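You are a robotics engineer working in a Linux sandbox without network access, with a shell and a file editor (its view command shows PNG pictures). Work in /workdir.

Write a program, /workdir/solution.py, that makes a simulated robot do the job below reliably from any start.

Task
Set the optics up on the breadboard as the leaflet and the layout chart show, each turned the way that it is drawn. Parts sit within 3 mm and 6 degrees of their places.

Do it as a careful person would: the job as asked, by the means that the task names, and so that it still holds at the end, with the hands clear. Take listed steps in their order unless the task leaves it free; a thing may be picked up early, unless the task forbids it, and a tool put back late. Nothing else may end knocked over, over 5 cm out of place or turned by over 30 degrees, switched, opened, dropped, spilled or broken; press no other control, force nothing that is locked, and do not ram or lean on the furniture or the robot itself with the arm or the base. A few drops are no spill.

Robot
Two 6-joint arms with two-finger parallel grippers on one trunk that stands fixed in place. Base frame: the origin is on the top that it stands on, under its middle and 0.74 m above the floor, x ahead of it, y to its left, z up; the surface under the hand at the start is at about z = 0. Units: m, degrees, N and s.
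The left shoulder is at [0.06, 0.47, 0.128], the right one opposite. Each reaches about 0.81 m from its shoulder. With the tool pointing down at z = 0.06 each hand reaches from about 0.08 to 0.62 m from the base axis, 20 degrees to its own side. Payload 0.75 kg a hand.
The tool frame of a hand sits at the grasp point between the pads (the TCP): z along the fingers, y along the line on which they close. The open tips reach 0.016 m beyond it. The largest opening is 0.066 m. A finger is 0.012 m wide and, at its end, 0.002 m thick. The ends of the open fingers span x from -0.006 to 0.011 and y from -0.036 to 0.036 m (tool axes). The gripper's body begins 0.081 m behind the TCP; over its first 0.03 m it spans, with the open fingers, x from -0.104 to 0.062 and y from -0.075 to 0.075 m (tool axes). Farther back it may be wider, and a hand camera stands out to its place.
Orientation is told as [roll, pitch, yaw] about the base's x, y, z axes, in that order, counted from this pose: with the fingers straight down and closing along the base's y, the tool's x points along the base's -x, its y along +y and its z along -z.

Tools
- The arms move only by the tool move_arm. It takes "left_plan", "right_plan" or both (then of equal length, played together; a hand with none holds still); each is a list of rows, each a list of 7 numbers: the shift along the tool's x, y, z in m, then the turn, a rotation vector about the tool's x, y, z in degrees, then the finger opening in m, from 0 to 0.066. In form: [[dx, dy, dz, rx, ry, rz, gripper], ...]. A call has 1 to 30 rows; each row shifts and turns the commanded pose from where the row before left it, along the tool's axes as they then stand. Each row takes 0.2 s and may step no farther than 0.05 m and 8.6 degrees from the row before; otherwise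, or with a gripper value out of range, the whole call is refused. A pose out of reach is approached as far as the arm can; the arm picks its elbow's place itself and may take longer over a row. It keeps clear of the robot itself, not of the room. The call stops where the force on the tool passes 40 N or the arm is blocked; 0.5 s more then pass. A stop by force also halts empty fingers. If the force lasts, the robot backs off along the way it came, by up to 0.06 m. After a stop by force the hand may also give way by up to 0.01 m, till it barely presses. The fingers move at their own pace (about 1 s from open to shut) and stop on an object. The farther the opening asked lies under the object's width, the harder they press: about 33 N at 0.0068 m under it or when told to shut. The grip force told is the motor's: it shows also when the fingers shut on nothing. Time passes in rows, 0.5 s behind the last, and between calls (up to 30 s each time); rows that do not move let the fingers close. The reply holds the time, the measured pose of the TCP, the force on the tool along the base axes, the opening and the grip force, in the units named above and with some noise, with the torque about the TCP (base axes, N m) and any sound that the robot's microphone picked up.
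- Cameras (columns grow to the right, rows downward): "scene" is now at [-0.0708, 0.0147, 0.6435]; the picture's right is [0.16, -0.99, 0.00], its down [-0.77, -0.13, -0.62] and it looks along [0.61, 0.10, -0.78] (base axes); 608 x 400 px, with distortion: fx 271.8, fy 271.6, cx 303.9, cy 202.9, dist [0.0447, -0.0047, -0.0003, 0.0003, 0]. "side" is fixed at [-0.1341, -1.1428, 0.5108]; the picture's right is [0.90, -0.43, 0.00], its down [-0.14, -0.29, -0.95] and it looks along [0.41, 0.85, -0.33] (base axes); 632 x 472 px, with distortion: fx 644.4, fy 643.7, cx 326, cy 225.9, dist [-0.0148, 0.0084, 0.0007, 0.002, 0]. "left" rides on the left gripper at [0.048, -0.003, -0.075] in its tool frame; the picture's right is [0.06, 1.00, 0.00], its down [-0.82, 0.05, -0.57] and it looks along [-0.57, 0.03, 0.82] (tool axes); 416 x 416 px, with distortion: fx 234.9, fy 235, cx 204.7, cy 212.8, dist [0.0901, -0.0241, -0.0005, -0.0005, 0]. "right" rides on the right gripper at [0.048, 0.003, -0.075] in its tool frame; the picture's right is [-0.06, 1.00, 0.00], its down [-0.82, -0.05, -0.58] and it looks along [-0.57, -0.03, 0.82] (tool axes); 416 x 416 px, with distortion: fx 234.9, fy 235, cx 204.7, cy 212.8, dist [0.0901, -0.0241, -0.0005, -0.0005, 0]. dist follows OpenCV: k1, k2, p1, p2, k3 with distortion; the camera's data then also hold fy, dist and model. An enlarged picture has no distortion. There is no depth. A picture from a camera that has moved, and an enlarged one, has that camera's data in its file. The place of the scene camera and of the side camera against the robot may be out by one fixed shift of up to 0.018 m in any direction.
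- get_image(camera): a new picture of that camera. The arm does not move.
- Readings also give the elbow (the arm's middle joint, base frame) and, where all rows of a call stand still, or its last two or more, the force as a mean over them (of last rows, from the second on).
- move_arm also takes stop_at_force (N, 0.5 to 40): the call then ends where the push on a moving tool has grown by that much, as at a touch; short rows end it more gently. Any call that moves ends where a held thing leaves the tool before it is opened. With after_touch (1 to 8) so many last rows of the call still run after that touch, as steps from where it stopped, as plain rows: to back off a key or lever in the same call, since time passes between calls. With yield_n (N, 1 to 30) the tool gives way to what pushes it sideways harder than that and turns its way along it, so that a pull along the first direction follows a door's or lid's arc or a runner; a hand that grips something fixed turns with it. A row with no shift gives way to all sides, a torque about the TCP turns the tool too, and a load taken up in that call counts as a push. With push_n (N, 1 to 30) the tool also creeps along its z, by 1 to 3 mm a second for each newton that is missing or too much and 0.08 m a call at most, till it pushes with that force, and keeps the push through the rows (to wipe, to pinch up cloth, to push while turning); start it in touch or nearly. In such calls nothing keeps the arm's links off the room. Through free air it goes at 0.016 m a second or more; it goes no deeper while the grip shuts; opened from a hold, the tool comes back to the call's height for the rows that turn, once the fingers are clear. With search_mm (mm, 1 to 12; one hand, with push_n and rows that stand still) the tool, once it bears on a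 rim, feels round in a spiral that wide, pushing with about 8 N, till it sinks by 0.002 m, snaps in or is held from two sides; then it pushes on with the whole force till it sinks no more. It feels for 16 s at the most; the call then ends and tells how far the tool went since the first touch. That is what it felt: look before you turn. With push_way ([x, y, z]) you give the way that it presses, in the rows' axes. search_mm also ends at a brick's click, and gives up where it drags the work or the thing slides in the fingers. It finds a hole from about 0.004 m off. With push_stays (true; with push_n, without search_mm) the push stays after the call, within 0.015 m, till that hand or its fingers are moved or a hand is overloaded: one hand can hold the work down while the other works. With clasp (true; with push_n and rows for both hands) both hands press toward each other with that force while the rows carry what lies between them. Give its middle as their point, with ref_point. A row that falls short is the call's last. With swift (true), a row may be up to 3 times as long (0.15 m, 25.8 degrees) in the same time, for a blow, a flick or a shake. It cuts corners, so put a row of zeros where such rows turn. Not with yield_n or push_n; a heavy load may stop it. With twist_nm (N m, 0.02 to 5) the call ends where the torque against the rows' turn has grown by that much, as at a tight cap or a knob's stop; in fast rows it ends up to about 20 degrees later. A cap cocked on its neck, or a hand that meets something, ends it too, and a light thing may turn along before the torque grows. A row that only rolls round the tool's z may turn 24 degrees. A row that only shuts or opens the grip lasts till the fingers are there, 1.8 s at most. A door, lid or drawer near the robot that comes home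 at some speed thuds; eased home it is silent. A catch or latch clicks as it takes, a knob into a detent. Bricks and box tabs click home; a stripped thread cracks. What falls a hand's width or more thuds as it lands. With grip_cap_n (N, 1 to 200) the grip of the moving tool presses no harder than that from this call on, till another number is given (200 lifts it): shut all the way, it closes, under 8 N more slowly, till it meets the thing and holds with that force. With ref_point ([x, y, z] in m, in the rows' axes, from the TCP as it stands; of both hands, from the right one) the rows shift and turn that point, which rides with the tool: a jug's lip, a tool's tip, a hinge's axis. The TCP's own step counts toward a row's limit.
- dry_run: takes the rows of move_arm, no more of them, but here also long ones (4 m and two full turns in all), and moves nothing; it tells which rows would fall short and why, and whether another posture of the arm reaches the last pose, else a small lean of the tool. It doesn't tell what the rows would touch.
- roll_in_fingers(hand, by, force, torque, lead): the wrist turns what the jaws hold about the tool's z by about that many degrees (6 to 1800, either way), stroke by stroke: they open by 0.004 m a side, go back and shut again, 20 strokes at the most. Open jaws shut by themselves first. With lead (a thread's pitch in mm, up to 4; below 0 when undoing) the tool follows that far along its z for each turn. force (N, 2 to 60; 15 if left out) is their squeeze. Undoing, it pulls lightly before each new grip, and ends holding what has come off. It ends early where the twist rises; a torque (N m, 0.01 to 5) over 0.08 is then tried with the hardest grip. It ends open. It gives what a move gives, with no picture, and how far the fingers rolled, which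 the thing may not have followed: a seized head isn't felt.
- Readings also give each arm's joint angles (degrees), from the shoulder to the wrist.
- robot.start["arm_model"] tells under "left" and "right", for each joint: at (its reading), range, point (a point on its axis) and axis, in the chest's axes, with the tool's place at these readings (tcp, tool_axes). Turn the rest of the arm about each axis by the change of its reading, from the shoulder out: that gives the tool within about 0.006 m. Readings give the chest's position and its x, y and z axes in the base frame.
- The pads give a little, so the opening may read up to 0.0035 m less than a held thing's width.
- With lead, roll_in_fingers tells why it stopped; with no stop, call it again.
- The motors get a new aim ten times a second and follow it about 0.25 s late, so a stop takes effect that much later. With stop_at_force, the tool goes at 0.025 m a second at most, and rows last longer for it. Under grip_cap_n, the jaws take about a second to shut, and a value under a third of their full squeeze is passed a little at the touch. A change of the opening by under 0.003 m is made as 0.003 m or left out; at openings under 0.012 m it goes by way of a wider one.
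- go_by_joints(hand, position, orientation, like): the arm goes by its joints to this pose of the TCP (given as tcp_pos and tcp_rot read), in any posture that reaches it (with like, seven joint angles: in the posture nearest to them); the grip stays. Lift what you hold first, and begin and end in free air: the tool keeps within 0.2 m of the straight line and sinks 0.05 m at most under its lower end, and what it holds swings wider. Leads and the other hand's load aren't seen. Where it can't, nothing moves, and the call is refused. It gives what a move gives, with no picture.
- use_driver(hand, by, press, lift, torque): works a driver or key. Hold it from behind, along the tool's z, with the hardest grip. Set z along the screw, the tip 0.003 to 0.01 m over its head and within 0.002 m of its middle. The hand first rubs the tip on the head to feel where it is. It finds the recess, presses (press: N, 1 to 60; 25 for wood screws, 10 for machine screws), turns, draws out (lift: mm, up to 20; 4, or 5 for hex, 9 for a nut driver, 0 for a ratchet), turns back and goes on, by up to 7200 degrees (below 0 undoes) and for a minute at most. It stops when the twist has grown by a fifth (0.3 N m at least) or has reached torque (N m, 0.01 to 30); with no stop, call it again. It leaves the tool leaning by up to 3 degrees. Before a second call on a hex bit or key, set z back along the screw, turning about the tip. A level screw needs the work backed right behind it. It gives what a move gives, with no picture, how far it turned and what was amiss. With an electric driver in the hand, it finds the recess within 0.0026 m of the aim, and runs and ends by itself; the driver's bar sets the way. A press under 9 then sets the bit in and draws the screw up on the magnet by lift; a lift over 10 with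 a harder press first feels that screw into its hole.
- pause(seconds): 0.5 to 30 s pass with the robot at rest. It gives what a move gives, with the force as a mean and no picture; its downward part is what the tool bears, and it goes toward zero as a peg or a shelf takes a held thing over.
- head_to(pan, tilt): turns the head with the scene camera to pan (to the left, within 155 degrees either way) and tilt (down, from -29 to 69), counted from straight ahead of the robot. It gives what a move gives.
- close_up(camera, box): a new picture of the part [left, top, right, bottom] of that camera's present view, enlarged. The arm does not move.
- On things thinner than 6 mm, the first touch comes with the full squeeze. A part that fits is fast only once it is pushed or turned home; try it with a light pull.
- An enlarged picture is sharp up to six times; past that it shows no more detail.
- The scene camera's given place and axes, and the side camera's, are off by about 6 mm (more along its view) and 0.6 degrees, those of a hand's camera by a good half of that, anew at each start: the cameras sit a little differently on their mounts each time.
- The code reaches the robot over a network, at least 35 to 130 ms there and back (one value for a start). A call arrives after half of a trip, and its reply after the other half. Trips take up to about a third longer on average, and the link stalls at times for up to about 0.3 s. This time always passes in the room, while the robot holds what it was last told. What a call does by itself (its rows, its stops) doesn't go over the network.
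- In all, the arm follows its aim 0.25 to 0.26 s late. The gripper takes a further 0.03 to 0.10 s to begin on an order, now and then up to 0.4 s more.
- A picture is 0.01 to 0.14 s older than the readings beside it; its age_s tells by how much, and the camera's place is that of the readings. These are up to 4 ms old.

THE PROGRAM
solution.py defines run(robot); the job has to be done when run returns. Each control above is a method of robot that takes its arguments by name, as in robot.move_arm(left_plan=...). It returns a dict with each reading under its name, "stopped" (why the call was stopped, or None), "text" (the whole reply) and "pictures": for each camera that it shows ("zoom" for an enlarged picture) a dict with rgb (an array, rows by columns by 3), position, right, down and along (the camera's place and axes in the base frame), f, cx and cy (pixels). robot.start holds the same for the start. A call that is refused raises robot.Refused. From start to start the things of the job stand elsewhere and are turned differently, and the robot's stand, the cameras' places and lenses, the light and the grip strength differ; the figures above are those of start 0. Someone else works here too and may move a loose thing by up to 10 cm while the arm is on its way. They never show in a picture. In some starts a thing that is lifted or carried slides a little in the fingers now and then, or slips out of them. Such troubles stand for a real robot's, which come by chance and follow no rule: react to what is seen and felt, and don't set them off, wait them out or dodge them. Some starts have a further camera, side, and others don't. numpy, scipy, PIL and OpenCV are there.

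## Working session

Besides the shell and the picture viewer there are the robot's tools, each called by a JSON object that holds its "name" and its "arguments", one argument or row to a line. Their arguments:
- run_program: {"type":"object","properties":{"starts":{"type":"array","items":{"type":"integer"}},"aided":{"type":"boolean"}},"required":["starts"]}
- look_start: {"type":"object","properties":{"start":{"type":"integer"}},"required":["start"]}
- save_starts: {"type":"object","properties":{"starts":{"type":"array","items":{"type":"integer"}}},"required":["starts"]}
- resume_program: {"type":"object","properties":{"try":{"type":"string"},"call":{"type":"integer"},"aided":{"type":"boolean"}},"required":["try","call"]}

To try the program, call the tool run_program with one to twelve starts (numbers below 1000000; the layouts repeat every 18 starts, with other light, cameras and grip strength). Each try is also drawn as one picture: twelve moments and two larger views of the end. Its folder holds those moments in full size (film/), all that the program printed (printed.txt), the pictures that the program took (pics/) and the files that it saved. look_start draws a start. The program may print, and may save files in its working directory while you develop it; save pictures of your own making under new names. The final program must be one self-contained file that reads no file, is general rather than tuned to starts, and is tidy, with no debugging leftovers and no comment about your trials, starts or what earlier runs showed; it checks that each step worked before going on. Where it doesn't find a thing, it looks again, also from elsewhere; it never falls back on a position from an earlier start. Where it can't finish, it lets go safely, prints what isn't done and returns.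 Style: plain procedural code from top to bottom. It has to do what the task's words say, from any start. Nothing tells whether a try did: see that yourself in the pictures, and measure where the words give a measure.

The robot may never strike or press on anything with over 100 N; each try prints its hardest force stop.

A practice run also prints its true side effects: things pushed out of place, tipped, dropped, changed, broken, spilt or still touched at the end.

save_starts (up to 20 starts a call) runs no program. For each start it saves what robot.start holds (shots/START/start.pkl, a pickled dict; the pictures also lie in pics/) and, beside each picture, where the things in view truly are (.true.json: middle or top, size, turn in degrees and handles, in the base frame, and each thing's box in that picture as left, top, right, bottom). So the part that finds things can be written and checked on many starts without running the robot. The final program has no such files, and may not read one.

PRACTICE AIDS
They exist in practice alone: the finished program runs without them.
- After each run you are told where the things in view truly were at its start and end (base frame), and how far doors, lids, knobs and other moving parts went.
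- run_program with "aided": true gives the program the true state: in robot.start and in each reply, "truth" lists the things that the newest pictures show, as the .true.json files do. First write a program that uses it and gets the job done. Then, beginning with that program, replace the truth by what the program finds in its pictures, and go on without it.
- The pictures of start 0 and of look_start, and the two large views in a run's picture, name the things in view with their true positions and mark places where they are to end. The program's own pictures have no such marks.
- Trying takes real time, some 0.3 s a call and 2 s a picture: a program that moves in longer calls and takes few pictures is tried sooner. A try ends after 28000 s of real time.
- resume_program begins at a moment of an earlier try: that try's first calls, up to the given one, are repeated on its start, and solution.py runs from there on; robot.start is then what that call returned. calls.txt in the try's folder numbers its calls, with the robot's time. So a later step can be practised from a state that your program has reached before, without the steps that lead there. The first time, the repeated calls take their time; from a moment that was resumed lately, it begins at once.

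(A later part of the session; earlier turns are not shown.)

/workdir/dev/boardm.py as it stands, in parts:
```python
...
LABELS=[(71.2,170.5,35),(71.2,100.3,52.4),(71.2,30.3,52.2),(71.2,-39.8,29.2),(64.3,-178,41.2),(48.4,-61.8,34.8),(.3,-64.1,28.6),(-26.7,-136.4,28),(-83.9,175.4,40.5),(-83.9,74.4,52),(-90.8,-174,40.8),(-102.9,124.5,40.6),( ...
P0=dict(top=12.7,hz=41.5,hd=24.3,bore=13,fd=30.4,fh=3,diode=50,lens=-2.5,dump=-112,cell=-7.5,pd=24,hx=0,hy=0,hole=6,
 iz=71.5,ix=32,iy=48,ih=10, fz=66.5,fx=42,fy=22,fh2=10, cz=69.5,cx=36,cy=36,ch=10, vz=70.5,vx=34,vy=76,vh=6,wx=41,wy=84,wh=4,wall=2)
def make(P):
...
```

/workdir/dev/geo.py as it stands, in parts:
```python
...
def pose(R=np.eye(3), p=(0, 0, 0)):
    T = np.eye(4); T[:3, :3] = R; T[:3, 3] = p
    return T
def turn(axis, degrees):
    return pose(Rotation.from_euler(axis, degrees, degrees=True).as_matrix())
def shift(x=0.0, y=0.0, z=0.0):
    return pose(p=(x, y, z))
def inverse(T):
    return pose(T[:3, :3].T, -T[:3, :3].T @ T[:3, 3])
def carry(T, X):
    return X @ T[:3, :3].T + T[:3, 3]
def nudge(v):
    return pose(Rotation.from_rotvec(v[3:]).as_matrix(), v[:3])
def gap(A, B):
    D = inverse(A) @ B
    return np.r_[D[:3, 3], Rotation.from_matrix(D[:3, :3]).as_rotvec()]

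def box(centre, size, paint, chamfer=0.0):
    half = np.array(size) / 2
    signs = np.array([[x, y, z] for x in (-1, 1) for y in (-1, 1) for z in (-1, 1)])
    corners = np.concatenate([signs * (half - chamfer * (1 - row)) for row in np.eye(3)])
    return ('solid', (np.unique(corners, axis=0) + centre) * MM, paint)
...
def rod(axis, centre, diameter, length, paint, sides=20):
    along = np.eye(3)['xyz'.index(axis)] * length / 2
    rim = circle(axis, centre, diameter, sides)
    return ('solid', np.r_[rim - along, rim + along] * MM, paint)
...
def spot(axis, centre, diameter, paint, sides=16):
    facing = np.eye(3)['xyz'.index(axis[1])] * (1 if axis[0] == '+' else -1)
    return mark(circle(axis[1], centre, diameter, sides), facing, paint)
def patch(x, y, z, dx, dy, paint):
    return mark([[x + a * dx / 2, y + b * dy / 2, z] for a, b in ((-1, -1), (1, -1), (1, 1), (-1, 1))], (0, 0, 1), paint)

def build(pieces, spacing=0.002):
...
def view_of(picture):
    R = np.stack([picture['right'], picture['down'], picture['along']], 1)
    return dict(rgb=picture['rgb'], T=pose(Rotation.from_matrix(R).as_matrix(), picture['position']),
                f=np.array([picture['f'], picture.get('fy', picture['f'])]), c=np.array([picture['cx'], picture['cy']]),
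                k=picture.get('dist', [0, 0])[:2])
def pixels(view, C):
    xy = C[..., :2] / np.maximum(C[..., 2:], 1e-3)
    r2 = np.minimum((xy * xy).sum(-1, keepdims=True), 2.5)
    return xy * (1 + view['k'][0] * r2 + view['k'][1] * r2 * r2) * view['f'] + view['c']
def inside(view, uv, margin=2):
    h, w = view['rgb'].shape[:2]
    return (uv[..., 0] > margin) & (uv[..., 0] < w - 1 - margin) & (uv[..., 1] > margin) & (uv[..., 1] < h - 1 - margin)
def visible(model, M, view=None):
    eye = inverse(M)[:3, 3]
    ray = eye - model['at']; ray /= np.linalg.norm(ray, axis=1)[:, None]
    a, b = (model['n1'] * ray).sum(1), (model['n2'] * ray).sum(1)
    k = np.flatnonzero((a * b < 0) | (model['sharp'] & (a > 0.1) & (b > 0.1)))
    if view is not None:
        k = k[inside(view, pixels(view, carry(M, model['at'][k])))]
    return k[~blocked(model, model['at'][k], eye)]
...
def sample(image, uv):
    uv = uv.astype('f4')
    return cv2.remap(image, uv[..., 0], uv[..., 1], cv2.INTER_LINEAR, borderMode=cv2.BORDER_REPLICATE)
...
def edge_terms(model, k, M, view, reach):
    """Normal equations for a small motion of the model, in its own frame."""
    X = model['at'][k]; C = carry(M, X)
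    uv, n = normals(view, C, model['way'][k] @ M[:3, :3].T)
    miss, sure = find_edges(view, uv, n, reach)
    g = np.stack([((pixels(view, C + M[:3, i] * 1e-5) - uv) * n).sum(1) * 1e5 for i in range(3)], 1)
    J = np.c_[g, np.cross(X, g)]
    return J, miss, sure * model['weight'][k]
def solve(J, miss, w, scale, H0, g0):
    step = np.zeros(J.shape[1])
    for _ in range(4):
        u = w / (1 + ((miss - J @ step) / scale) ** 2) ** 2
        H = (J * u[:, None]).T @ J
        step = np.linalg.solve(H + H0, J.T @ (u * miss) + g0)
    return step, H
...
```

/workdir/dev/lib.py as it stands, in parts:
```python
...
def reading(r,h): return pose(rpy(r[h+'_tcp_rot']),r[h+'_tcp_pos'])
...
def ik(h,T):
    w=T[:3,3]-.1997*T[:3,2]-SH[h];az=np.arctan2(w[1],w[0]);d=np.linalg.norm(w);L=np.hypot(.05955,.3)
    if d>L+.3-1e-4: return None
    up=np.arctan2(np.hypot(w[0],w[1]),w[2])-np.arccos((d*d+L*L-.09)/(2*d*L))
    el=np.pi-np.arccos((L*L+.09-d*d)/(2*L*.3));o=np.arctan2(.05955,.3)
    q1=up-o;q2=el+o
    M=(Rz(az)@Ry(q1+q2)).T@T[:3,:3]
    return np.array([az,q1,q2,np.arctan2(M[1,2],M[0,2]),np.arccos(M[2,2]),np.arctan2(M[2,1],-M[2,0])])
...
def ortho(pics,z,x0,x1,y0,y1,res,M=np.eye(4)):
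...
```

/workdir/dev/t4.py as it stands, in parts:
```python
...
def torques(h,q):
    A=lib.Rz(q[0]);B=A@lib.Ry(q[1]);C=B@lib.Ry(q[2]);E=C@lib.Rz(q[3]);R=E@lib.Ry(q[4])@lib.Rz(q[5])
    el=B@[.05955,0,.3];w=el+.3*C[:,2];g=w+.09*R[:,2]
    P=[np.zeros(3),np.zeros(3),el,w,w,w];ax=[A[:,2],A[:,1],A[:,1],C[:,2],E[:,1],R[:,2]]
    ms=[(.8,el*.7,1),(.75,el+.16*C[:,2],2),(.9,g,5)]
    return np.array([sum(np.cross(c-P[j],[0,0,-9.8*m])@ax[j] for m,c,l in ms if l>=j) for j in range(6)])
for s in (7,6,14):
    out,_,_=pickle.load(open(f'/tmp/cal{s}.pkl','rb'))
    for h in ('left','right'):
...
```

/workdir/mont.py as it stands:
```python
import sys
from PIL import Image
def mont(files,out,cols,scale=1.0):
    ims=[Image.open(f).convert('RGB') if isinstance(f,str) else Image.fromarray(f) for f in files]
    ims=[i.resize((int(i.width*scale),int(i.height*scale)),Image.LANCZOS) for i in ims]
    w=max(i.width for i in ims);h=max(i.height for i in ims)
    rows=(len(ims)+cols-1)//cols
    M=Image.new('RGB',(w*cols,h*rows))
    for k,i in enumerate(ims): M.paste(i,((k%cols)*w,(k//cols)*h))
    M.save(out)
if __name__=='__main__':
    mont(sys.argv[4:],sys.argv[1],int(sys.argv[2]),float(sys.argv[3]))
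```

```bash
cd /workdir; cat > dev/dims.py <<'E'
from geo import *
def dim_jac(make,P,names,model):
    """d(sample position)/d(param), via the nearest pair of piece vertices"""
    base=make(P);G=np.zeros((len(model['at']),3,len(names)))
    dV=[]
    for n in names:
        Q=dict(P);Q[n]=P[n]+.01;dV.append([(b[1]-a[1])/.01 for a,b in zip(base,make(Q))])
    for k,pc in enumerate(base):
        idx=np.flatnonzero(model['piece']==k);V=pc[1]
        d=np.stack([dv[k] for dv in dV],-1)
        if not d.any() or not len(idx):continue
        rel=V[None]-model['at'][idx,None];s=(rel*model['way'][idx,None]).sum(-1)
        off=np.linalg.norm(rel-s[...,None]*model['way'][idx,None],axis=-1)
        a=np.where((off<1e-6)&(s<0),s,-9).argmax(1);b=np.where((off<1e-6)&(s>0),s,9).argmin(1);r=np.arange(len(idx))
        t=-s[r,a]/(s[r,b]-s[r,a]);G[idx]=d[a]*(1-t)[:,None,None]+d[b]*t[:,None,None]
    return G
E
cat > dev/t5.py <<'E'
import pickle,sys
from boardm import *
from dims import *
import lib
np.set_printoptions(linewidth=200,suppress=True,precision=2)
P=dict(P0)
for i,(x,y,w) in enumerate(LABELS): P[f'lx{i}']=x;P[f'ly{i}']=y;P[f'lw{i}']=w
names=[n for n in P if n not in('top',)]
V=[]
for s in (7,6,14):
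    out,vs,Bs=pickle.load(open(f'/tmp/cal{s}.pkl','rb'))
    for o in out:
        if o['q']>.3: o['v']['M']=inverse(o['true'])@o['B'];o['v']['o']=o;o['s']=s;V.append(o['v'])
    for v in vs: v['M']=inverse(v['T'])@Bs;V.append(v)
for reach in (3,2,2,1.5,1.5):
    m=build(make(P),.003);G=dim_jac(make,P,names,m);n=len(names);H=np.eye(n)*30;g=np.zeros(n);keep=[];rs=[]
    for v in V:
        M=v['M'];k=visible(m,M,v)
        if 'mask' in v: k=k[sample(v['mask'],pixels(v,carry(M,m['at'][k]))[None])[0]==0]
        if len(k)<300: keep.append(None);continue
        J,e,w=edge_terms(m,k,M,v,reach);Jd=np.einsum('ni,nij->nj',J[:,:3],G[k]);u=w/(1+(e/(reach/2))**2)**2
        A=(J*u[:,None]).T@J+np.eye(6);Bm=(J*u[:,None]).T@Jd;a=J.T@(u*e)
        H+=(Jd*u[:,None]).T@Jd-Bm.T@np.linalg.solve(A,Bm);g+=Jd.T@(u*e)-Bm.T@np.linalg.solve(A,a);keep.append((A,Bm,a));rs.append(np.sqrt((u*e*e).sum()/u.sum()));v['A']=A
        v.pop('dx');v.pop('dy')
    d=np.linalg.solve(H,g)*1.3
    for i,nm in enumerate(names):P[nm]+=d[i]
    for v,kp in zip(V,keep):
        if kp: v['M']=v['M']@nudge(np.linalg.solve(kp[0],kp[2]-kp[1]@d))
    print(reach,np.mean(rs),abs(d).max())
print({k:round(float(x),2) for k,x in P.items()})
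pickle.dump(P,open('/tmp/P.pkl','wb'))
for s in (7,6,14):
    O=[dict(v['o'],true=v['o']['B']@inverse(v['M']),A=v['A']) for v in V if 'o' in v and v['o']['s']==s]
    pickle.dump((O,0,0),open(f'/tmp/calb{s}.pkl','wb'))
E
cd dev; time python t5.py; sed -i 's#/tmp/cal{s}#/tmp/calb{s}#; s/for mode in .*:/for mode in ("sag",):/' t4.py; python t4.py
```

```text
3 0.616774981619573 2.4967717699290666
2 0.444310201092357 0.8257900024387435
2 0.43128267568811834 0.5062307829910476
1.5 0.35897197768076256 0.35398333051455627
1.5 0.35466217750883294 0.394249962418212
{'top': 12.7, 'hz': 41.78, 'hd': 24.17, 'bore': 13.53, 'fd': 30.04, 'fh': 4.16, 'diode': 51.97, 'lens': 0.01, 'dump': -112.0, 'cell': -7.79, 'pd': 23.68, 'hx': -0.05, 'hy': -0.11, 'hole': 5.12, 'iz': 73.75, 'ix': 30.44, 'iy': 46.59, 'ih': 9.23, 'fz': 68.74, 'fx': 41.48, 'fy': 21.92, 'fh2': 9.21, 'cz': 72.14, 'cx': 35.98, 'cy': 36.37, 'ch': 8.67, 'vz': 72.18, 'vx': 32.29, 'vy': 74.45, 'vh': 6.94, 'wx': 42.9, 'wy': 85.24, 'wh': 0.3, 'wall': 0.29, 'lx0': 71.2, 'ly0': 170.45, 'lw0': 35.65, 'lx1': 71.26, 'ly1': 100.21, 'lw1': 52.92, 'lx2': 71.2, 'ly2': 30.16, 'lw2': 53.06, 'lx3': 71.15, 'ly3': -39.78, 'lw3': 30.33, 'lx4': 64.29, 'ly4': -177.98, 'lw4': 41.43, 'lx5': 48.05, 'ly5': -61.88, 'lw5': 35.88, 'lx6': 0.26, 'ly6': -63.97, 'lw6': 30.09, 'lx7': -26.6, 'ly7': -135.77, 'lw7': 29.92, 'lx8': -83.69, 'ly8': 175.29, 'lw8': 41.08, 'lx9': -83.65, 'ly9': 74.24, 'lw9': 52.8, 'lx10': -90.66, 'ly10': -174.15, 'lw10': 41.39, 'lx11': -102.71, 'ly11': 124.42, 'lw11': 41.31, 'lx12': -102.79, 'ly12': -4.8, 'lw12': 81.99, 'lx13': -119.72, 'ly13': -64.01, 'lw13': 29.77}
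ik vs reading [0.06 0.08 0.11 0.05 0.08 0.05] [-0.02  0.06 -0.1  -0.04  0.01 -0.06]
7 left sag 30 rms mm [0.43 0.39 0.31] deg [0.07 0.09 0.04]
    off [ 0.37 -0.36  0.13 -2.29 -2.77 -0.49] mount [-0.18  1.18 -0.1 ] [-0.24  0.01  0.  ] base [ 0.53 -0.68  1.44] [-0.22 -0.21 -0.  ] sag [ 0.    0.02  0.1   0.06 -0.36  0.  ] 
ik vs reading [0.03 0.06 0.1  0.06 0.09 0.05] [ 0.04  0.04 -0.07  0.03  0.04  0.08]
7 right sag 27 rms mm [0.3  0.47 0.28] deg [0.09 0.07 0.06]
    off [ 0.06  0.14 -0.72 -1.41 -0.92  1.83] mount [ 0.19 -0.04 -1.81] [0.01 0.34 0.26] base [-0.76 -1.07 -2.44] [-0.29 -0.29 -0.  ] sag [-0.   -0.    0.18 -0.14 -0.28  0.  ] 
6 left sag 29 rms mm [0.48 0.5  0.34] deg [0.09 0.08 0.06]
    off [ 0.38 -0.32  1.38 -2.28  0.56  3.31] mount [-0.57  2.12 -7.65] [0.06 0.15 0.15] base [18.19 -0.97  3.93] [-0.4  -0.09 -0.04] sag [-0.    0.04 -0.28  0.3   0.26  0.  ] 
6 right sag 26 rms mm [1.03 1.89 0.54] deg [0.41 0.23 0.06]
    off [-1.05  0.13 -0.51  2.63  2.96  5.26] mount [-0.39  1.56 -0.14] [-0.25 -0.06  0.02] base [16.28 -4.69  4.37] [0.16 0.5  0.03] sag [-0.   -0.02 -0.03  0.17  0.05  0.  ] 
14 left sag 21 rms mm [0.47 0.49 0.29] deg [0.09 0.08 0.04]
    off [ 0.4  -0.21 -0.54 -2.84 -0.42  2.15] mount [ 0.87 -3.87  1.16] [-0.47  0.13  0.1 ] base [-6.89 15.42  1.8 ] [-0.19  0.01  0.02] sag [ 0.    0.01  0.16 -0.05 -0.33  0.  ] 
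14 right sag 30 rms mm [0.42 0.59 0.42] deg [0.12 0.1  0.05]
    off [-1.18 -0.09 -0.08  2.87  1.69  1.99] mount [4.47 0.4  0.79] [-0.36 -0.07 -0.08] base [-4.75  9.64  0.23] [ 0.09 -0.22 -0.01] sag [ 0.   -0.    0.11 -0.19 -0.32  0.  ] 
real	0m20.668s
user	0m33.743s
sys	0m1.019s
```

```bash
cd /workdir
cat > dev/t6.py <<'E'
import pickle
from geo import *
import lib
exec(open('t4.py').read().split('for s in')[0].split('precision=2)')[1])
np.set_printoptions(linewidth=200,suppress=True,precision=2)
for s in (7,6,14):
    out,_,_=pickle.load(open(f'/tmp/cal{s}.pkl','rb'))
    for h in ('left','right'):
        O=[o for o in out if o['h']==h]
        q=np.array([lib.ik(h,lib.reading(o['r'],h)) for o in O]);q0=np.array([lib.ik(h,lib.reading(o['r0'],h)) for o in O]);qc=np.array([lib.ik(h,o['cmd']) for o in O]);tau=np.array([torques(h,x) for x in q])
        sg=np.sign(qc[1:]-qc[:-1]);e=np.degrees(q-qc)[1:];res=[]
        for j in range(6):
            A=np.c_[np.ones(len(e)),sg[:,j],tau[1:,j]];c=np.linalg.lstsq(A,e[:,j],rcond=1e-3)[0];res.append(np.r_[c,(e[:,j]-A@c).std()])
        print(s,h,*res, np.degrees(abs(q-q0)).mean(0))
print(tau.mean(0),tau.std(0))
E
cd dev; python t6.py
```

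```text
7 left [-0.01 -0.24  0.    0.12] [ 0.07 -0.57  0.13  0.12] [ 2.23 -0.34 -0.44  0.19] [ 0.05 -0.11  0.72  0.1 ] [ 0.02 -0.02  0.8   0.14] [ 0.03 -0.27 -0.    0.12] [0.02 0.05 0.09 0.06 0.06 0.08]
7 right [-0.   -0.23  0.    0.08] [ 0.56 -0.49  0.05  0.2 ] [ 1.77 -0.34 -0.32  0.2 ] [ 0.01 -0.11  0.59  0.1 ] [-0.   -0.    0.75  0.14] [-0.02 -0.35 -0.    0.13] [0.02 0.06 0.1  0.05 0.08 0.08]
6 left [ 0.   -0.24  0.    0.1 ] [-0.12 -0.59  0.16  0.15] [ 0.86 -0.42 -0.09  0.2 ] [ 0.03 -0.08  0.92  0.11] [ 0.01 -0.07  0.65  0.12] [ 0.03 -0.34  0.    0.16] [0.03 0.05 0.08 0.07 0.07 0.09]
6 right [-0.   -0.16  0.    0.07] [-0.03 -0.65  0.13  0.24] [ 1.54 -0.39 -0.24  0.24] [-0.06 -0.1   0.58  0.12] [-0.1  -0.13  0.35  0.19] [-0.01 -0.37 -0.    0.16] [0.01 0.04 0.08 0.05 0.09 0.05]
14 left [-0.01 -0.18  0.    0.11] [ 0.13 -0.59  0.13  0.14] [ 1.76 -0.4  -0.32  0.22] [ 0.05 -0.09  0.55  0.11] [ 0.02 -0.07  0.62  0.11] [-0.05 -0.29 -0.    0.13] [0.04 0.05 0.1  0.09 0.07 0.11]
14 right [ 0.   -0.22  0.    0.09] [ 0.13 -0.57  0.11  0.24] [-0.66 -0.38  0.32  0.19] [-0.03 -0.06  0.73  0.13] [-0.04 -0.1   0.38  0.16] [-0.02 -0.32 -0.    0.12] [0.01 0.05 0.1  0.07 0.08 0.09]
[ 0.    7.18  3.75 -0.01 -0.04  0.  ] [0.   1.23 0.16 0.2  0.14 0.  ]
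```

```bash
cd /workdir; cat > dev/t7.py <<'E'
import pickle
from geo import *
import lib
ims=[]
for s in (7,14):
    _,vs,Bs=pickle.load(open(f'/tmp/cal{s}.pkl','rb'))
    D=pickle.load(open(f'/workdir/runs/005_start{s}/D.pkl','rb'))
    im=lib.ortho([d[2] for d in D[1:7]],0.0371 if s==14 else .008,-.16,.16,-.4,.4,.0005,Bs)
    im=(255*(im/255.)**.6).astype('u1')
    for x in range(-150,151,50): im[320-2*x,::4]=(0,255,0)
    for y in range(-350,351,50): im[::4,800-2*y]=(0,255,0)
    ims.append(im)
cv2.imwrite('/tmp/a.png',np.vstack(ims)[...,::-1])
E
cd dev; python t7.py
```

```text
(no output)
```

View /tmp/a.png

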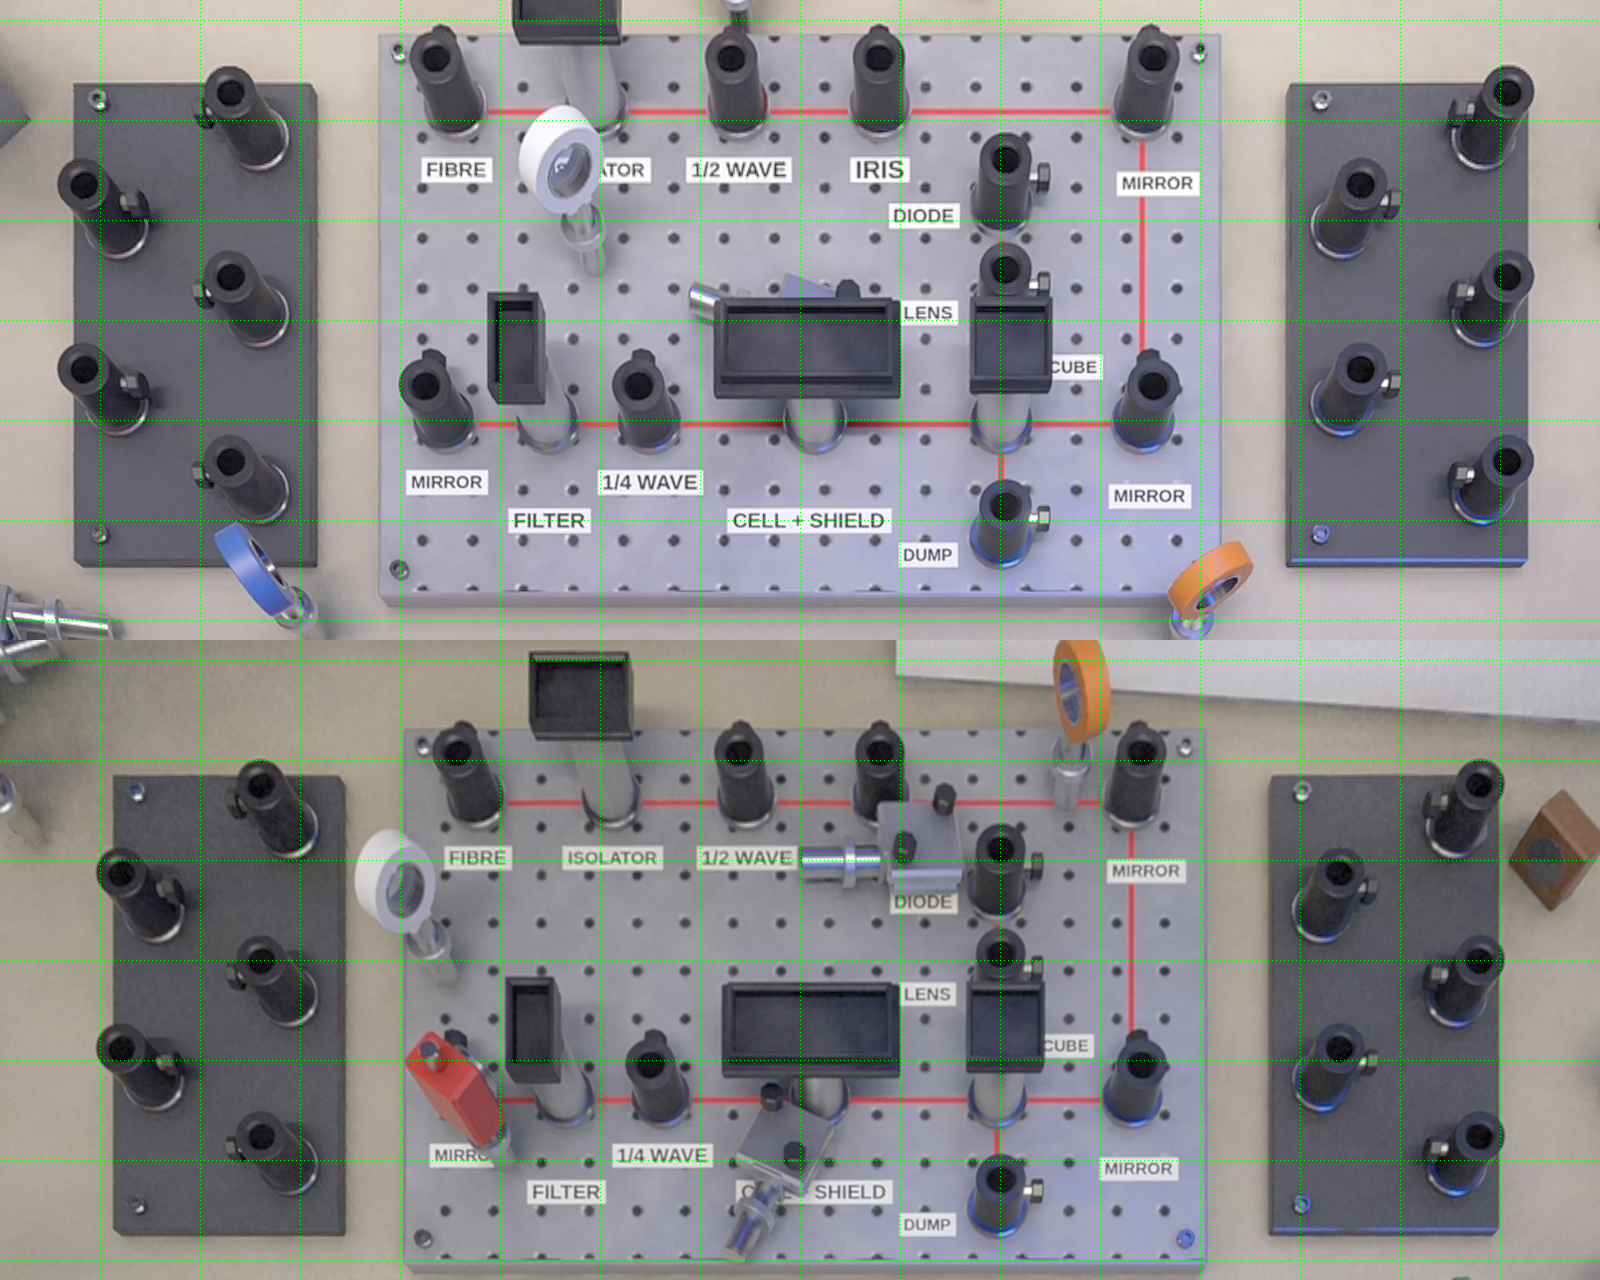

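```bash
cd /workdir; cat > dev/bench.py <<'E'
from geo import *
TOP=12.7
LABELS=[(71.2,170.4,35.4),(71.2,100.2,52.7),(71.2,30.2,52.7),(71.2,-39.8,29.8),(64.3,-178,41.2),(48.1,-61.9,35.4),(.3,-64,29.8),(-26.6,-135.8,29.8),(-83.7,175.3,41.2),(-83.7,74.2,52.7),(-90.7,-174.1,41.2),(-102.7,124.4,41.2),(-102.7,-4.8,81.8),(-119.7,-64,29.8)]
BP=dict(hh=29.1,hd=24.1,bore=13.4,fd=30,fh=3.5,cell=-8,pd=22,hole=5.2,ry=302,rh=8,rx=88,ro=35,rl=240,rw=120,kz=9,kd=13,kr=18.5,kl=5,
 iz=73.7,ix=32,iy=48,ih=10, fz=68.7,fx=42,fy=22,fh2=10, cz=71.7,cx=36,cy=36,ch=10, vz=72.2,vx=34,vy=76,vh=5,wx=43,wy=85,wh=4,wall=2)
def make(P):
    top=TOP;pcs=[box((0,0,top/2),(280,420,top),'steel',.8)]+[box((0,s*P['ry'],P['rh']/2),(P['rl'],P['rw'],P['rh']),'dark',.8) for s in (-1,1)]
    H=[(x,y,top,1,0) for x,y in [(100,170),(100,30),(100,-40),(100,-170),(-55,-170),(-55,75),(-55,175)]]+[(x,-100,top,0,-1) for x in (52,0,-112)]
    H+=[(i*P['rx']/2,s*P['ry']+(1 if i%2 else -1)*P['ro'],P['rh'],0,-1 if i%2 else 1) for s in (-1,1) for i in range(-2,3)]
    for x,y,z,a,b in H:
        pcs+=[rod('z',(x,y,z+P['hh']/2),P['hd'],P['hh'],'black'),rod('z',(x,y,z+P['fh']/2),P['fd'],P['fh'],'steel'),spot('+z',(x,y,z+P['hh']),P['bore'],'bore'),
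              rod('x' if a else 'y',(x+a*P['kr'],y+b*P['kr'],z+P['hh']-P['kz']),P['kd'],P['kl'],'black',12)]
    for x,y,z,dx,dy,h in [(100,100,P['iz'],P['ix'],P['iy'],P['ih']),(-55,125,P['fz'],P['fx'],P['fy'],P['fh2']),(-55,-100,P['cz'],P['cx'],P['cy'],P['ch']),(-55,P['cell'],P['vz'],P['vx'],P['vy'],P['vh'])]:
        pcs+=[rod('z',(x,y,(top+z-2)/2),P['pd'],z-2-top,'steel'),rod('z',(x,y,top+P['fh']/2),P['fd'],P['fh'],'steel'),box((x,y,z-h/2),(dx,dy,h),'black'),patch(x,y,z,dx-2*P['wall'],dy-2*P['wall'],'bore')]
    pcs+=[box((-55,P['cell'],P['vz']-P['vh']-P['wh']/2),(P['wx'],P['wy'],P['wh']),'black')]
    pcs+=[patch(x,y,top,12,w,'white') for x,y,w in LABELS]
    pcs+=[patch(100.2,0,top,3,340,'red'),patch(-54.8,2.5,top,3,345,'red'),patch(22.5,-170,top,155,3,'red'),patch(-31,-100,top,162,3,'red')]
    for x in np.arange(-112.5,113,25):
        for y in np.arange(-187.5,188,25):
            if all(abs(x-a)>10 or abs(y-b)>w/2+4 for a,b,w in LABELS) and all(np.hypot(x-h[0],y-h[1])>18 for h in H) and (abs(x)<110 or abs(y)<200):
                pcs.append(spot('+z',(x,y,top),P['hole'],'black',8))
    return pcs
E
cat > dev/arm.py <<'E'
from geo import *
from scipy.optimize import least_squares
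HANDS = {'left': 1, 'right': -1}
DOWN = turn('y', 180)
UPPER, FOREARM, WRIST = np.array([0.05955, 0, 0.3]), 0.3, 0.1997
LOW = np.radians([-170, -100, 12, -170, 15, -168]); HIGH = np.radians([170, 66, 165, 170, 121, 168])
SAG = np.radians([0, 0.135, 0.16, 0.68, 0.65, 0])
PLAY = np.radians([0.22, 0.57, 0.38, 0.09, 0.06, 0.33])
def spin(axis, a):
    a = np.asarray(a); R = np.zeros(a.shape + (3, 3)); i, j = (axis + 1) % 3, (axis + 2) % 3
    R[..., axis, axis] = 1; R[..., i, i] = R[..., j, j] = np.cos(a); R[..., j, i] = np.sin(a); R[..., i, j] = -np.sin(a)
    return R
def links(q):
    upper = spin(2, q[..., 0]) @ spin(1, q[..., 1]); fore = upper @ spin(1, q[..., 2]); rolled = fore @ spin(2, q[..., 3])
    tool = rolled @ spin(1, q[..., 4]) @ spin(2, q[..., 5])
    elbow = upper @ UPPER
    return upper, rolled, tool, elbow, elbow + FOREARM * fore[..., 2]
def forward(q):
    _, _, tool, _, wrist = links(q)
    T = np.zeros(q.shape[:-1] + (4, 4)); T[..., :3, :3] = tool; T[..., :3, 3] = wrist + WRIST * tool[..., 2]; T[..., 3, 3] = 1
    return T
def backward(T):
    w = T[..., :3, 3] - WRIST * T[..., :3, 2]
    a, bend = np.linalg.norm(UPPER), np.arctan2(UPPER[0], UPPER[2])
    d = np.linalg.norm(w, axis=-1).clip(0.02, a + FOREARM)
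    q0 = np.arctan2(w[..., 1], w[..., 0])
    q1 = np.arctan2(np.hypot(w[..., 0], w[..., 1]), w[..., 2]) - np.arccos(((d * d + a * a - FOREARM ** 2) / (2 * d * a)).clip(-1, 1)) - bend
    q2 = np.arccos(((d * d - a * a - FOREARM ** 2) / (2 * a * FOREARM)).clip(-1, 1)) + bend
    M = spin(1, -q1 - q2) @ spin(2, -q0) @ T[..., :3, :3]
    return np.stack([q0, q1, q2, np.arctan2(M[..., 1, 2], M[..., 0, 2]), np.arccos(M[..., 2, 2].clip(-1, 1)), np.arctan2(M[..., 2, 1], -M[..., 2, 0])], -1)
def load(q):
    upper, rolled, tool, elbow, wrist = links(q)
    hand = np.cross(0.09 * tool[..., 2], [0, 0, -8.8])
    at_elbow = hand + np.cross(wrist - elbow, [0, 0, -12.7]); at_shoulder = at_elbow + np.cross(elbow, [0, 0, -21.7])
    zero = np.zeros(q.shape[:-1])
    return np.stack([zero, (at_shoulder * upper[..., 1]).sum(-1), (at_elbow * upper[..., 1]).sum(-1), (hand * rolled[..., 2]).sum(-1), (hand * rolled[..., 1]).sum(-1), zero], -1)
def shoulder(hand):
    return shift(0.06, 0.47 * HANDS[hand], 0.128)
def true_tool(arm, q):
    return arm['base'] @ forward(q + arm['offset'] + arm['flex'] * load(q))
def joints_for(arm, T):
    q = backward(inverse(arm['base']) @ T) - arm['offset']
    return q - arm['flex'] * load(q)
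def note(cell, reply):
    for hand, arm in cell['arms'].items():
        T = pose(Rotation.from_euler('xyz', reply[hand + '_tcp_rot'], degrees=True).as_matrix(), reply[hand + '_tcp_pos']) @ DOWN
        arm['q'] = backward(inverse(shoulder(hand)) @ T); arm['width'] = reply[hand + '_gripper_width']; arm['force'] = np.array(reply[hand + '_contact_force'])
    return reply
def resync(cell, hand, q):
    arm = cell['arms'][hand]; T = shoulder(hand) @ forward(q); s = -HANDS[hand]
    note(cell, cell['robot'].go_by_joints(hand=hand, position=T[:3, 3].tolist(), orientation=Rotation.from_matrix((T @ DOWN)[:3, :3]).as_euler('xyz', degrees=True).tolist(),
         like=np.degrees([s * q[0], q[1], 0, q[2], s * q[3], q[4], s * q[5]]).tolist()))
    arm['aim'] = q
def send(cell, hand, aims, pace=0.04, **options):
    arm = cell['arms'][hand]; rows = []
    for q in aims:
        n = 1
        while True:
            T = forward(np.linspace(arm['aim'], q, n + 1)); steps = np.array([gap(a, b) for a, b in zip(T, T[1:])])
            over = max(np.linalg.norm(steps[:, :3], axis=1).max() / pace, np.linalg.norm(steps[:, 3:], axis=1).max() / 0.145)
            if over <= 1: break
            n = int(np.ceil(n * over))
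        rows += [[*s[:3].tolist(), *np.degrees(s[3:]).tolist(), arm['opening']] for s in steps]; arm['aim'] = q
    for i in range(0, len(rows), 30):
        reply = note(cell, cell['robot'].move_arm(**{hand + '_plan': rows[i:i + 30]}, **options))
        if reply['stopped']:
            arm['aim'] = arm['q'] - SAG * load(arm['q']); print('stopped',reply['stopped'])
            return False
    return True
def aim_for(q, way):
    return q - SAG * load(q) + PLAY * way
def go(cell, hand, q):
    arm = cell['arms'][hand]
    return send(cell, hand, [aim_for(q, np.sign(q - arm['q']))])
def hand_view(cell, hand, box=None):
    arm = cell['arms'][hand]
    pictures = (cell['robot'].get_image(camera=hand) if box is None else cell['robot'].close_up(camera=hand, box=box))['pictures']
    view = view_of(next(iter(pictures.values())))
    view['q'] = backward(inverse(shoulder(hand)) @ view['T'] @ inverse(arm['given mount']))
    view['T'] = true_tool(arm, view['q']) @ arm['mount']; view['hand'] = hand; view['width'] = arm['width']
    return view
def scene_view(cell, box=None):
    pictures = (cell['robot'].get_image(camera='scene') if box is None else cell['robot'].close_up(camera='scene', box=box))['pictures']
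    view = view_of(next(iter(pictures.values())))
    view['T'] = cell['scene fix'] @ view['T']
    return view
def zoom_box(lens, T, X, radius):
    C = carry(inverse(T), np.asarray(X)); u, v = pixels(lens, C); h, w = lens['rgb'].shape[:2]
    b = np.clip(radius * lens['f'][0] / C[2], h / 12, h / 2); a = b * w / h
    u, v = np.clip(u, a, w - a), np.clip(v, b, h - b)
    return [float(x) for x in (u - a, v - b, u + a, v + b)]
def new_cell(robot):
    start = robot.start; cell = dict(robot=robot, arms={}, lens=view_of(start['pictures']['scene'])); cell['scene fix'] = np.eye(4)
    for hand in HANDS:
        lens = view_of(start['pictures'][hand])
        tool = pose(Rotation.from_matrix(np.transpose(start['arm_model'][hand]['tool_axes'])).as_matrix(), start[hand + '_tcp_pos'])
        mount = inverse(tool) @ lens['T']
        cell['arms'][hand] = {'base': shoulder(hand), 'offset': np.zeros(6), 'flex': np.zeros(6), 'mount': mount, 'given mount': mount, 'lens': lens, 'opening': 0.066, 'sights': []}
    note(cell, start)
    return cell
E
cat > dev/cal.py <<'E'
from arm import *
import bench
BENCH=build(bench.make(bench.BP),.003)
def cue_points():
    out={'red':[],'black':[],'white':[]}
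    for p in BENCH['pieces']:
        if p[0]!='mark' or p[2] not in out:continue
        if p[2]=='black': out['black'].append(p[1].mean(0))
        else:
            a,b=p[1].min(0),p[1].max(0);i=np.argmax(b-a);c=(a+b)/2
            for t in np.arange(a[i]+.003,b[i],.008): q=c.copy();q[i]=t;out[p[2]].append(q)
    return {k:np.array(v) for k,v in out.items()}
CP=cue_points()
def board_likeness(view,Ms,px):
    a=view['rgb'].astype('f4');g=a.mean(2)
    red=((a[...,0]-np.maximum(a[...,1],a[...,2]))/(a[...,0]+20)*3).clip(0,1)
    rel=cv2.GaussianBlur(g,(0,0),px*.0015)/(cv2.GaussianBlur(g,(0,0),px*.012)+5)
    cu=dict(red=cv2.dilate(red,np.ones((3,3))),black=((1-rel)*3).clip(-.3,1),white=((rel-1)*3).clip(-1,1));s=0
    for k,X in CP.items():
        uv=pixels(view,(X@Ms[:,:3,:3].transpose(0,2,1)+Ms[:,None,:3,3]).astype('f4'))
        s=s+(sample(cu[k],uv)*inside(view,uv)).sum(1)
    return s
def fit_bench(views,B,reaches):
    ks=[]
    for v in views:
        M=inverse(v['T'])@B;k=visible(BENCH,M,v)
        if 'mask' in v and len(k): k=k[sample(v['mask'],pixels(v,carry(M,BENCH['at'][k]))[None])[0]==0]
        ks.append(k)
    for reach in reaches:
        J,e,w=[np.concatenate(a) for a in zip(*[edge_terms(BENCH,k,inverse(v['T'])@B,v,reach) for v,k in zip(views,ks) if len(k)])]
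        st,H=solve(J,e,w,max(reach/2,.7),np.eye(6)*1e2,np.zeros(6));B=B@nudge(st)
    return B,(w*(abs(e-J@st)<.7)).sum()/len(w),H
def finger_mask(v):
    g=v['rgb'].mean(2);mask=cv2.morphologyEx((g<45).astype('u1'),cv2.MORPH_OPEN,np.ones((15,15)));n,l=cv2.connectedComponents(mask)
    v['mask']=cv2.dilate(np.isin(l,[x for x in set(l[300,:40])|set(l[300,-40:]) if x]).astype('u1'),np.ones((9,9)))
def find_board(cell):
    v=scene_view(cell)
    Bs=np.array([shift(x,y) for x in np.arange(.2,.46,.005) for y in np.arange(-.12,.16,.005)])
    Bs=np.concatenate([Bs@turn('z',a) for a in range(-16,17,2)])
    sc=np.concatenate([board_likeness(v,inverse(v['T'])@b,400) for b in np.array_split(Bs,20)])
    B,q,_=fit_bench([v],Bs[sc.argmax()],[3,2,2,1.5])
    vs=[scene_view(cell,zoom_box(cell['lens'],v['T'],carry(B,np.array([0,y,.02])),.17)) for y in (-.22,0,.22)]
    B,q,_=fit_bench(vs,B,[5,3,2]);B,q,_=fit_bench(vs,B,[2,1.5]);print('board',q,gap(np.eye(4),B).round(4))
    cell['scene fix']=inverse(B);cell['scene T']=inverse(B)@v['T']
    flat=shift(*B[:2,3])@turn('z',np.degrees(np.arctan2(B[1,0],B[0,0])))
    for hand,arm in cell['arms'].items(): arm['base']=arm['given base']=inverse(flat)@shoulder(hand);arm['x']=np.zeros(24)
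SPREAD=np.r_[np.radians([.7,.7,.7,3,3,3]),[.004]*3,np.radians([.4]*3),.015,.015,.001,np.radians([.15,.15,1]),np.radians([.01,.1,.2,.3,.4,.01])]
def set_arm(arm,x):
    x=x*SPREAD;arm.update(offset=x[:6],mount=arm['given mount']@nudge(x[6:12]),base=arm['given base']@nudge(x[12:18]),flex=x[18:])
def refit(arm):
    q=np.array([s[0] for s in arm['sights']]);seen=np.array([np.linalg.inv(s[1]) for s in arm['sights']]);W=np.array([s[2] for s in arm['sights']])
    def f(x):
        set_arm(arm,x);D=true_tool(arm,q)@arm['mount']@seen
        e=np.c_[D[:,:3,3],Rotation.from_matrix(D[:,:3,:3]).as_rotvec()]
        return np.r_[np.einsum('nij,nj->ni',W,e).ravel(),x]
    r=least_squares(f,arm['x'],loss='soft_l1',f_scale=2,diff_step=None);arm['x']=r.x;e=f(r.x)
    return np.sqrt((e[:-24].reshape(-1,6)**2).mean(1))
def sight(cell,hand,span):
    arm=cell['arms'][hand];v=hand_view(cell,hand);finger_mask(v)
    a=np.arange(-span,span+.1,.75);G=np.stack(np.meshgrid(a,a,np.arange(-6,6.1,1.5)*span/10),-1).reshape(-1,3)
    Rs=np.tile(np.eye(4),(len(G),1,1));Rs[:,:3,:3]=Rotation.from_rotvec(G,degrees=True).as_matrix()
    Ms=Rs@inverse(v['T']);sc=board_likeness(v,Ms,1200);res=[]
    for _ in range(3):
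        i=sc.argmax();sc[np.abs(G-G[i])[:,:2].max(1)<2]=-99
        res.append(fit_bench([v],v['T']@Ms[i],[6,4,3,2]))
    B,q,H=fit_bench([v],max(res,key=lambda r:r[1])[0],[3,2,1.5,1.5])
    T=inverse(B)@v['T'];p=T[:3,3]
    A=np.eye(6);A[:3,3:]=np.cross(np.eye(3),p)
    C=np.linalg.inv(H+np.eye(6))*1.5**2+A@np.diag([.0002]*3+[.001]*3)**2@A.T
    if q>.25: arm['sights'].append((v['q'],T,np.linalg.inv(np.linalg.cholesky(C))));e=refit(arm);print(hand,round(q,2),(gap(v['T'],T)*1e3).round(1),e.round(1))
    else: print('poor sight',q)
    v['T']=T
    return v
def park(cell,hand):
    go(cell,hand,backward(shift(.24,.04*HANDS[hand],.17)@DOWN))
def calibrate(cell):
    for hand,arm in cell['arms'].items():
        resync(cell,hand,backward(shift(0,0,.03)@forward(arm['q'])));park(cell,hand)
    note(cell,cell['robot'].head_to(pan=0,tilt=60));find_board(cell)
    for hand,s in HANDS.items():
        arm=cell['arms'][hand]
        for i,(x,y,z,yaw,tilt) in enumerate([(-.1,.13,.22,-50,0),(-.03,.2,.19,-140,15),(0,.1,.2,170,25),(-.08,.02,.19,-100,-15),(-.06,.12,.2,0,30),(0,.05,.2,60,10),(-.06,.25,.2,-20,-5),(-.14,.05,.19,10,0)]):
            q=joints_for(arm,shift(x,s*y,z)@turn('z',s*yaw)@DOWN@turn('y',tilt))
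            if (q<LOW).any() or (q>HIGH).any(): print('skip',i,np.degrees(q).round());continue
            go(cell,hand,q);note(cell,cell['robot'].pause(seconds=.5));sight(cell,hand,10 if len(arm['sights'])<3 else 4)
        print(np.round(arm['x']*SPREAD*np.r_[[57.3]*6,[1e3]*3,[57.3]*3,[1e3]*3,[57.3]*9],2))
        park(cell,hand)
E
cat > solution.py <<'E'
import sys,time,pickle; sys.path.insert(0,'/workdir/dev')
from cal import *
np.set_printoptions(linewidth=200,suppress=True)
def run(robot):
    t0=time.time();cell=new_cell(robot);calibrate(cell);print('cal',time.time()-t0,time.process_time());D=[];rng=np.random.default_rng(0)
    W=cell['arms']['left']['base']@inverse(shoulder('left'))
    items=[(t['name'],carry(W,np.array(t['centre'])),t,.05) for t in robot.start['truth'] if t['size'][0]<.2]
    items+=[('tray',np.array([x,y,.068]),None,.05) for x,y in ((.1,.1),(-.055,.125),(-.055,-.1),(-.055,-.008))]+[('holder',np.array([-.044,s*.302+.035,.03]),None,.03) for s in (1,-1)]
    G=np.array([[x,y,z] for x in(-.104,.062) for y in(-.075,.075) for z in(-.081,-.14)]+[[0,y,.016] for y in (-.036,.036)])
    for name,X,t,rad in items: D.append((name,t,scene_view(cell,zoom_box(cell['lens'],cell['scene T'],X,.05))))
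    for hand,arm in cell['arms'].items():
        for name,X,t,rad in sorted(items,key=lambda i:i[1][1]):
            if (X[1]+.02>0)!=(hand=='left'):continue
            C=[]
            for i in range(1500):
                az,el=rng.uniform(0,360),rng.uniform(20,90);T=shift(*X)@turn('z',az)@turn('y',-el)@turn('y',-90)@turn('z',rng.uniform(0,360))@turn('y',rng.uniform(0,20))@shift(0,0,-rng.uniform(.1,.17))
                T=T@shift(-.03,0,0);q=joints_for(arm,T);g=carry(T,G);gb=carry(inverse(W),g)
                if (q<LOW).any() or (q>HIGH).any() or q[2]<.5 or abs(q[3])>1.2 or g[:,2].min()<.125 or (gb[:,0]-.4*gb[:,2]).max()>.5 or gb[:,0].min()<.03:continue
                d=(T@arm['mount'])[:3,3]-X;C.append((q,d/np.linalg.norm(d)))
            if not C: print('no view',name);continue
            pick=[max(C,key=lambda c:c[1][2])]
            for i in range(3): pick.append(max(C,key=lambda c:min(np.linalg.norm(c[1]-p[1]) for p in pick)))
            for q,d in sorted(pick,key=lambda c:c[0][5]):
                up=lambda q:joints_for(arm,shift(-.04,0,.07)@true_tool(arm,q))
                send(cell,hand,[aim_for(up(arm['q']),0),aim_for(up(q),0),aim_for(q,0)]);note(cell,robot.pause(seconds=.7))
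                v=hand_view(cell,hand,zoom_box(arm['lens'],true_tool(arm,arm['q'])@arm['mount'],X,rad));D.append((name,t,v))
        send(cell,hand,[aim_for(up(arm['q']),0)]);park(cell,hand)
    pickle.dump((D,W,{h:a for h,a in cell['arms'].items()}),open('D.pkl','wb'));print('all',time.time()-t0)
E
```

```text
(no output)
```

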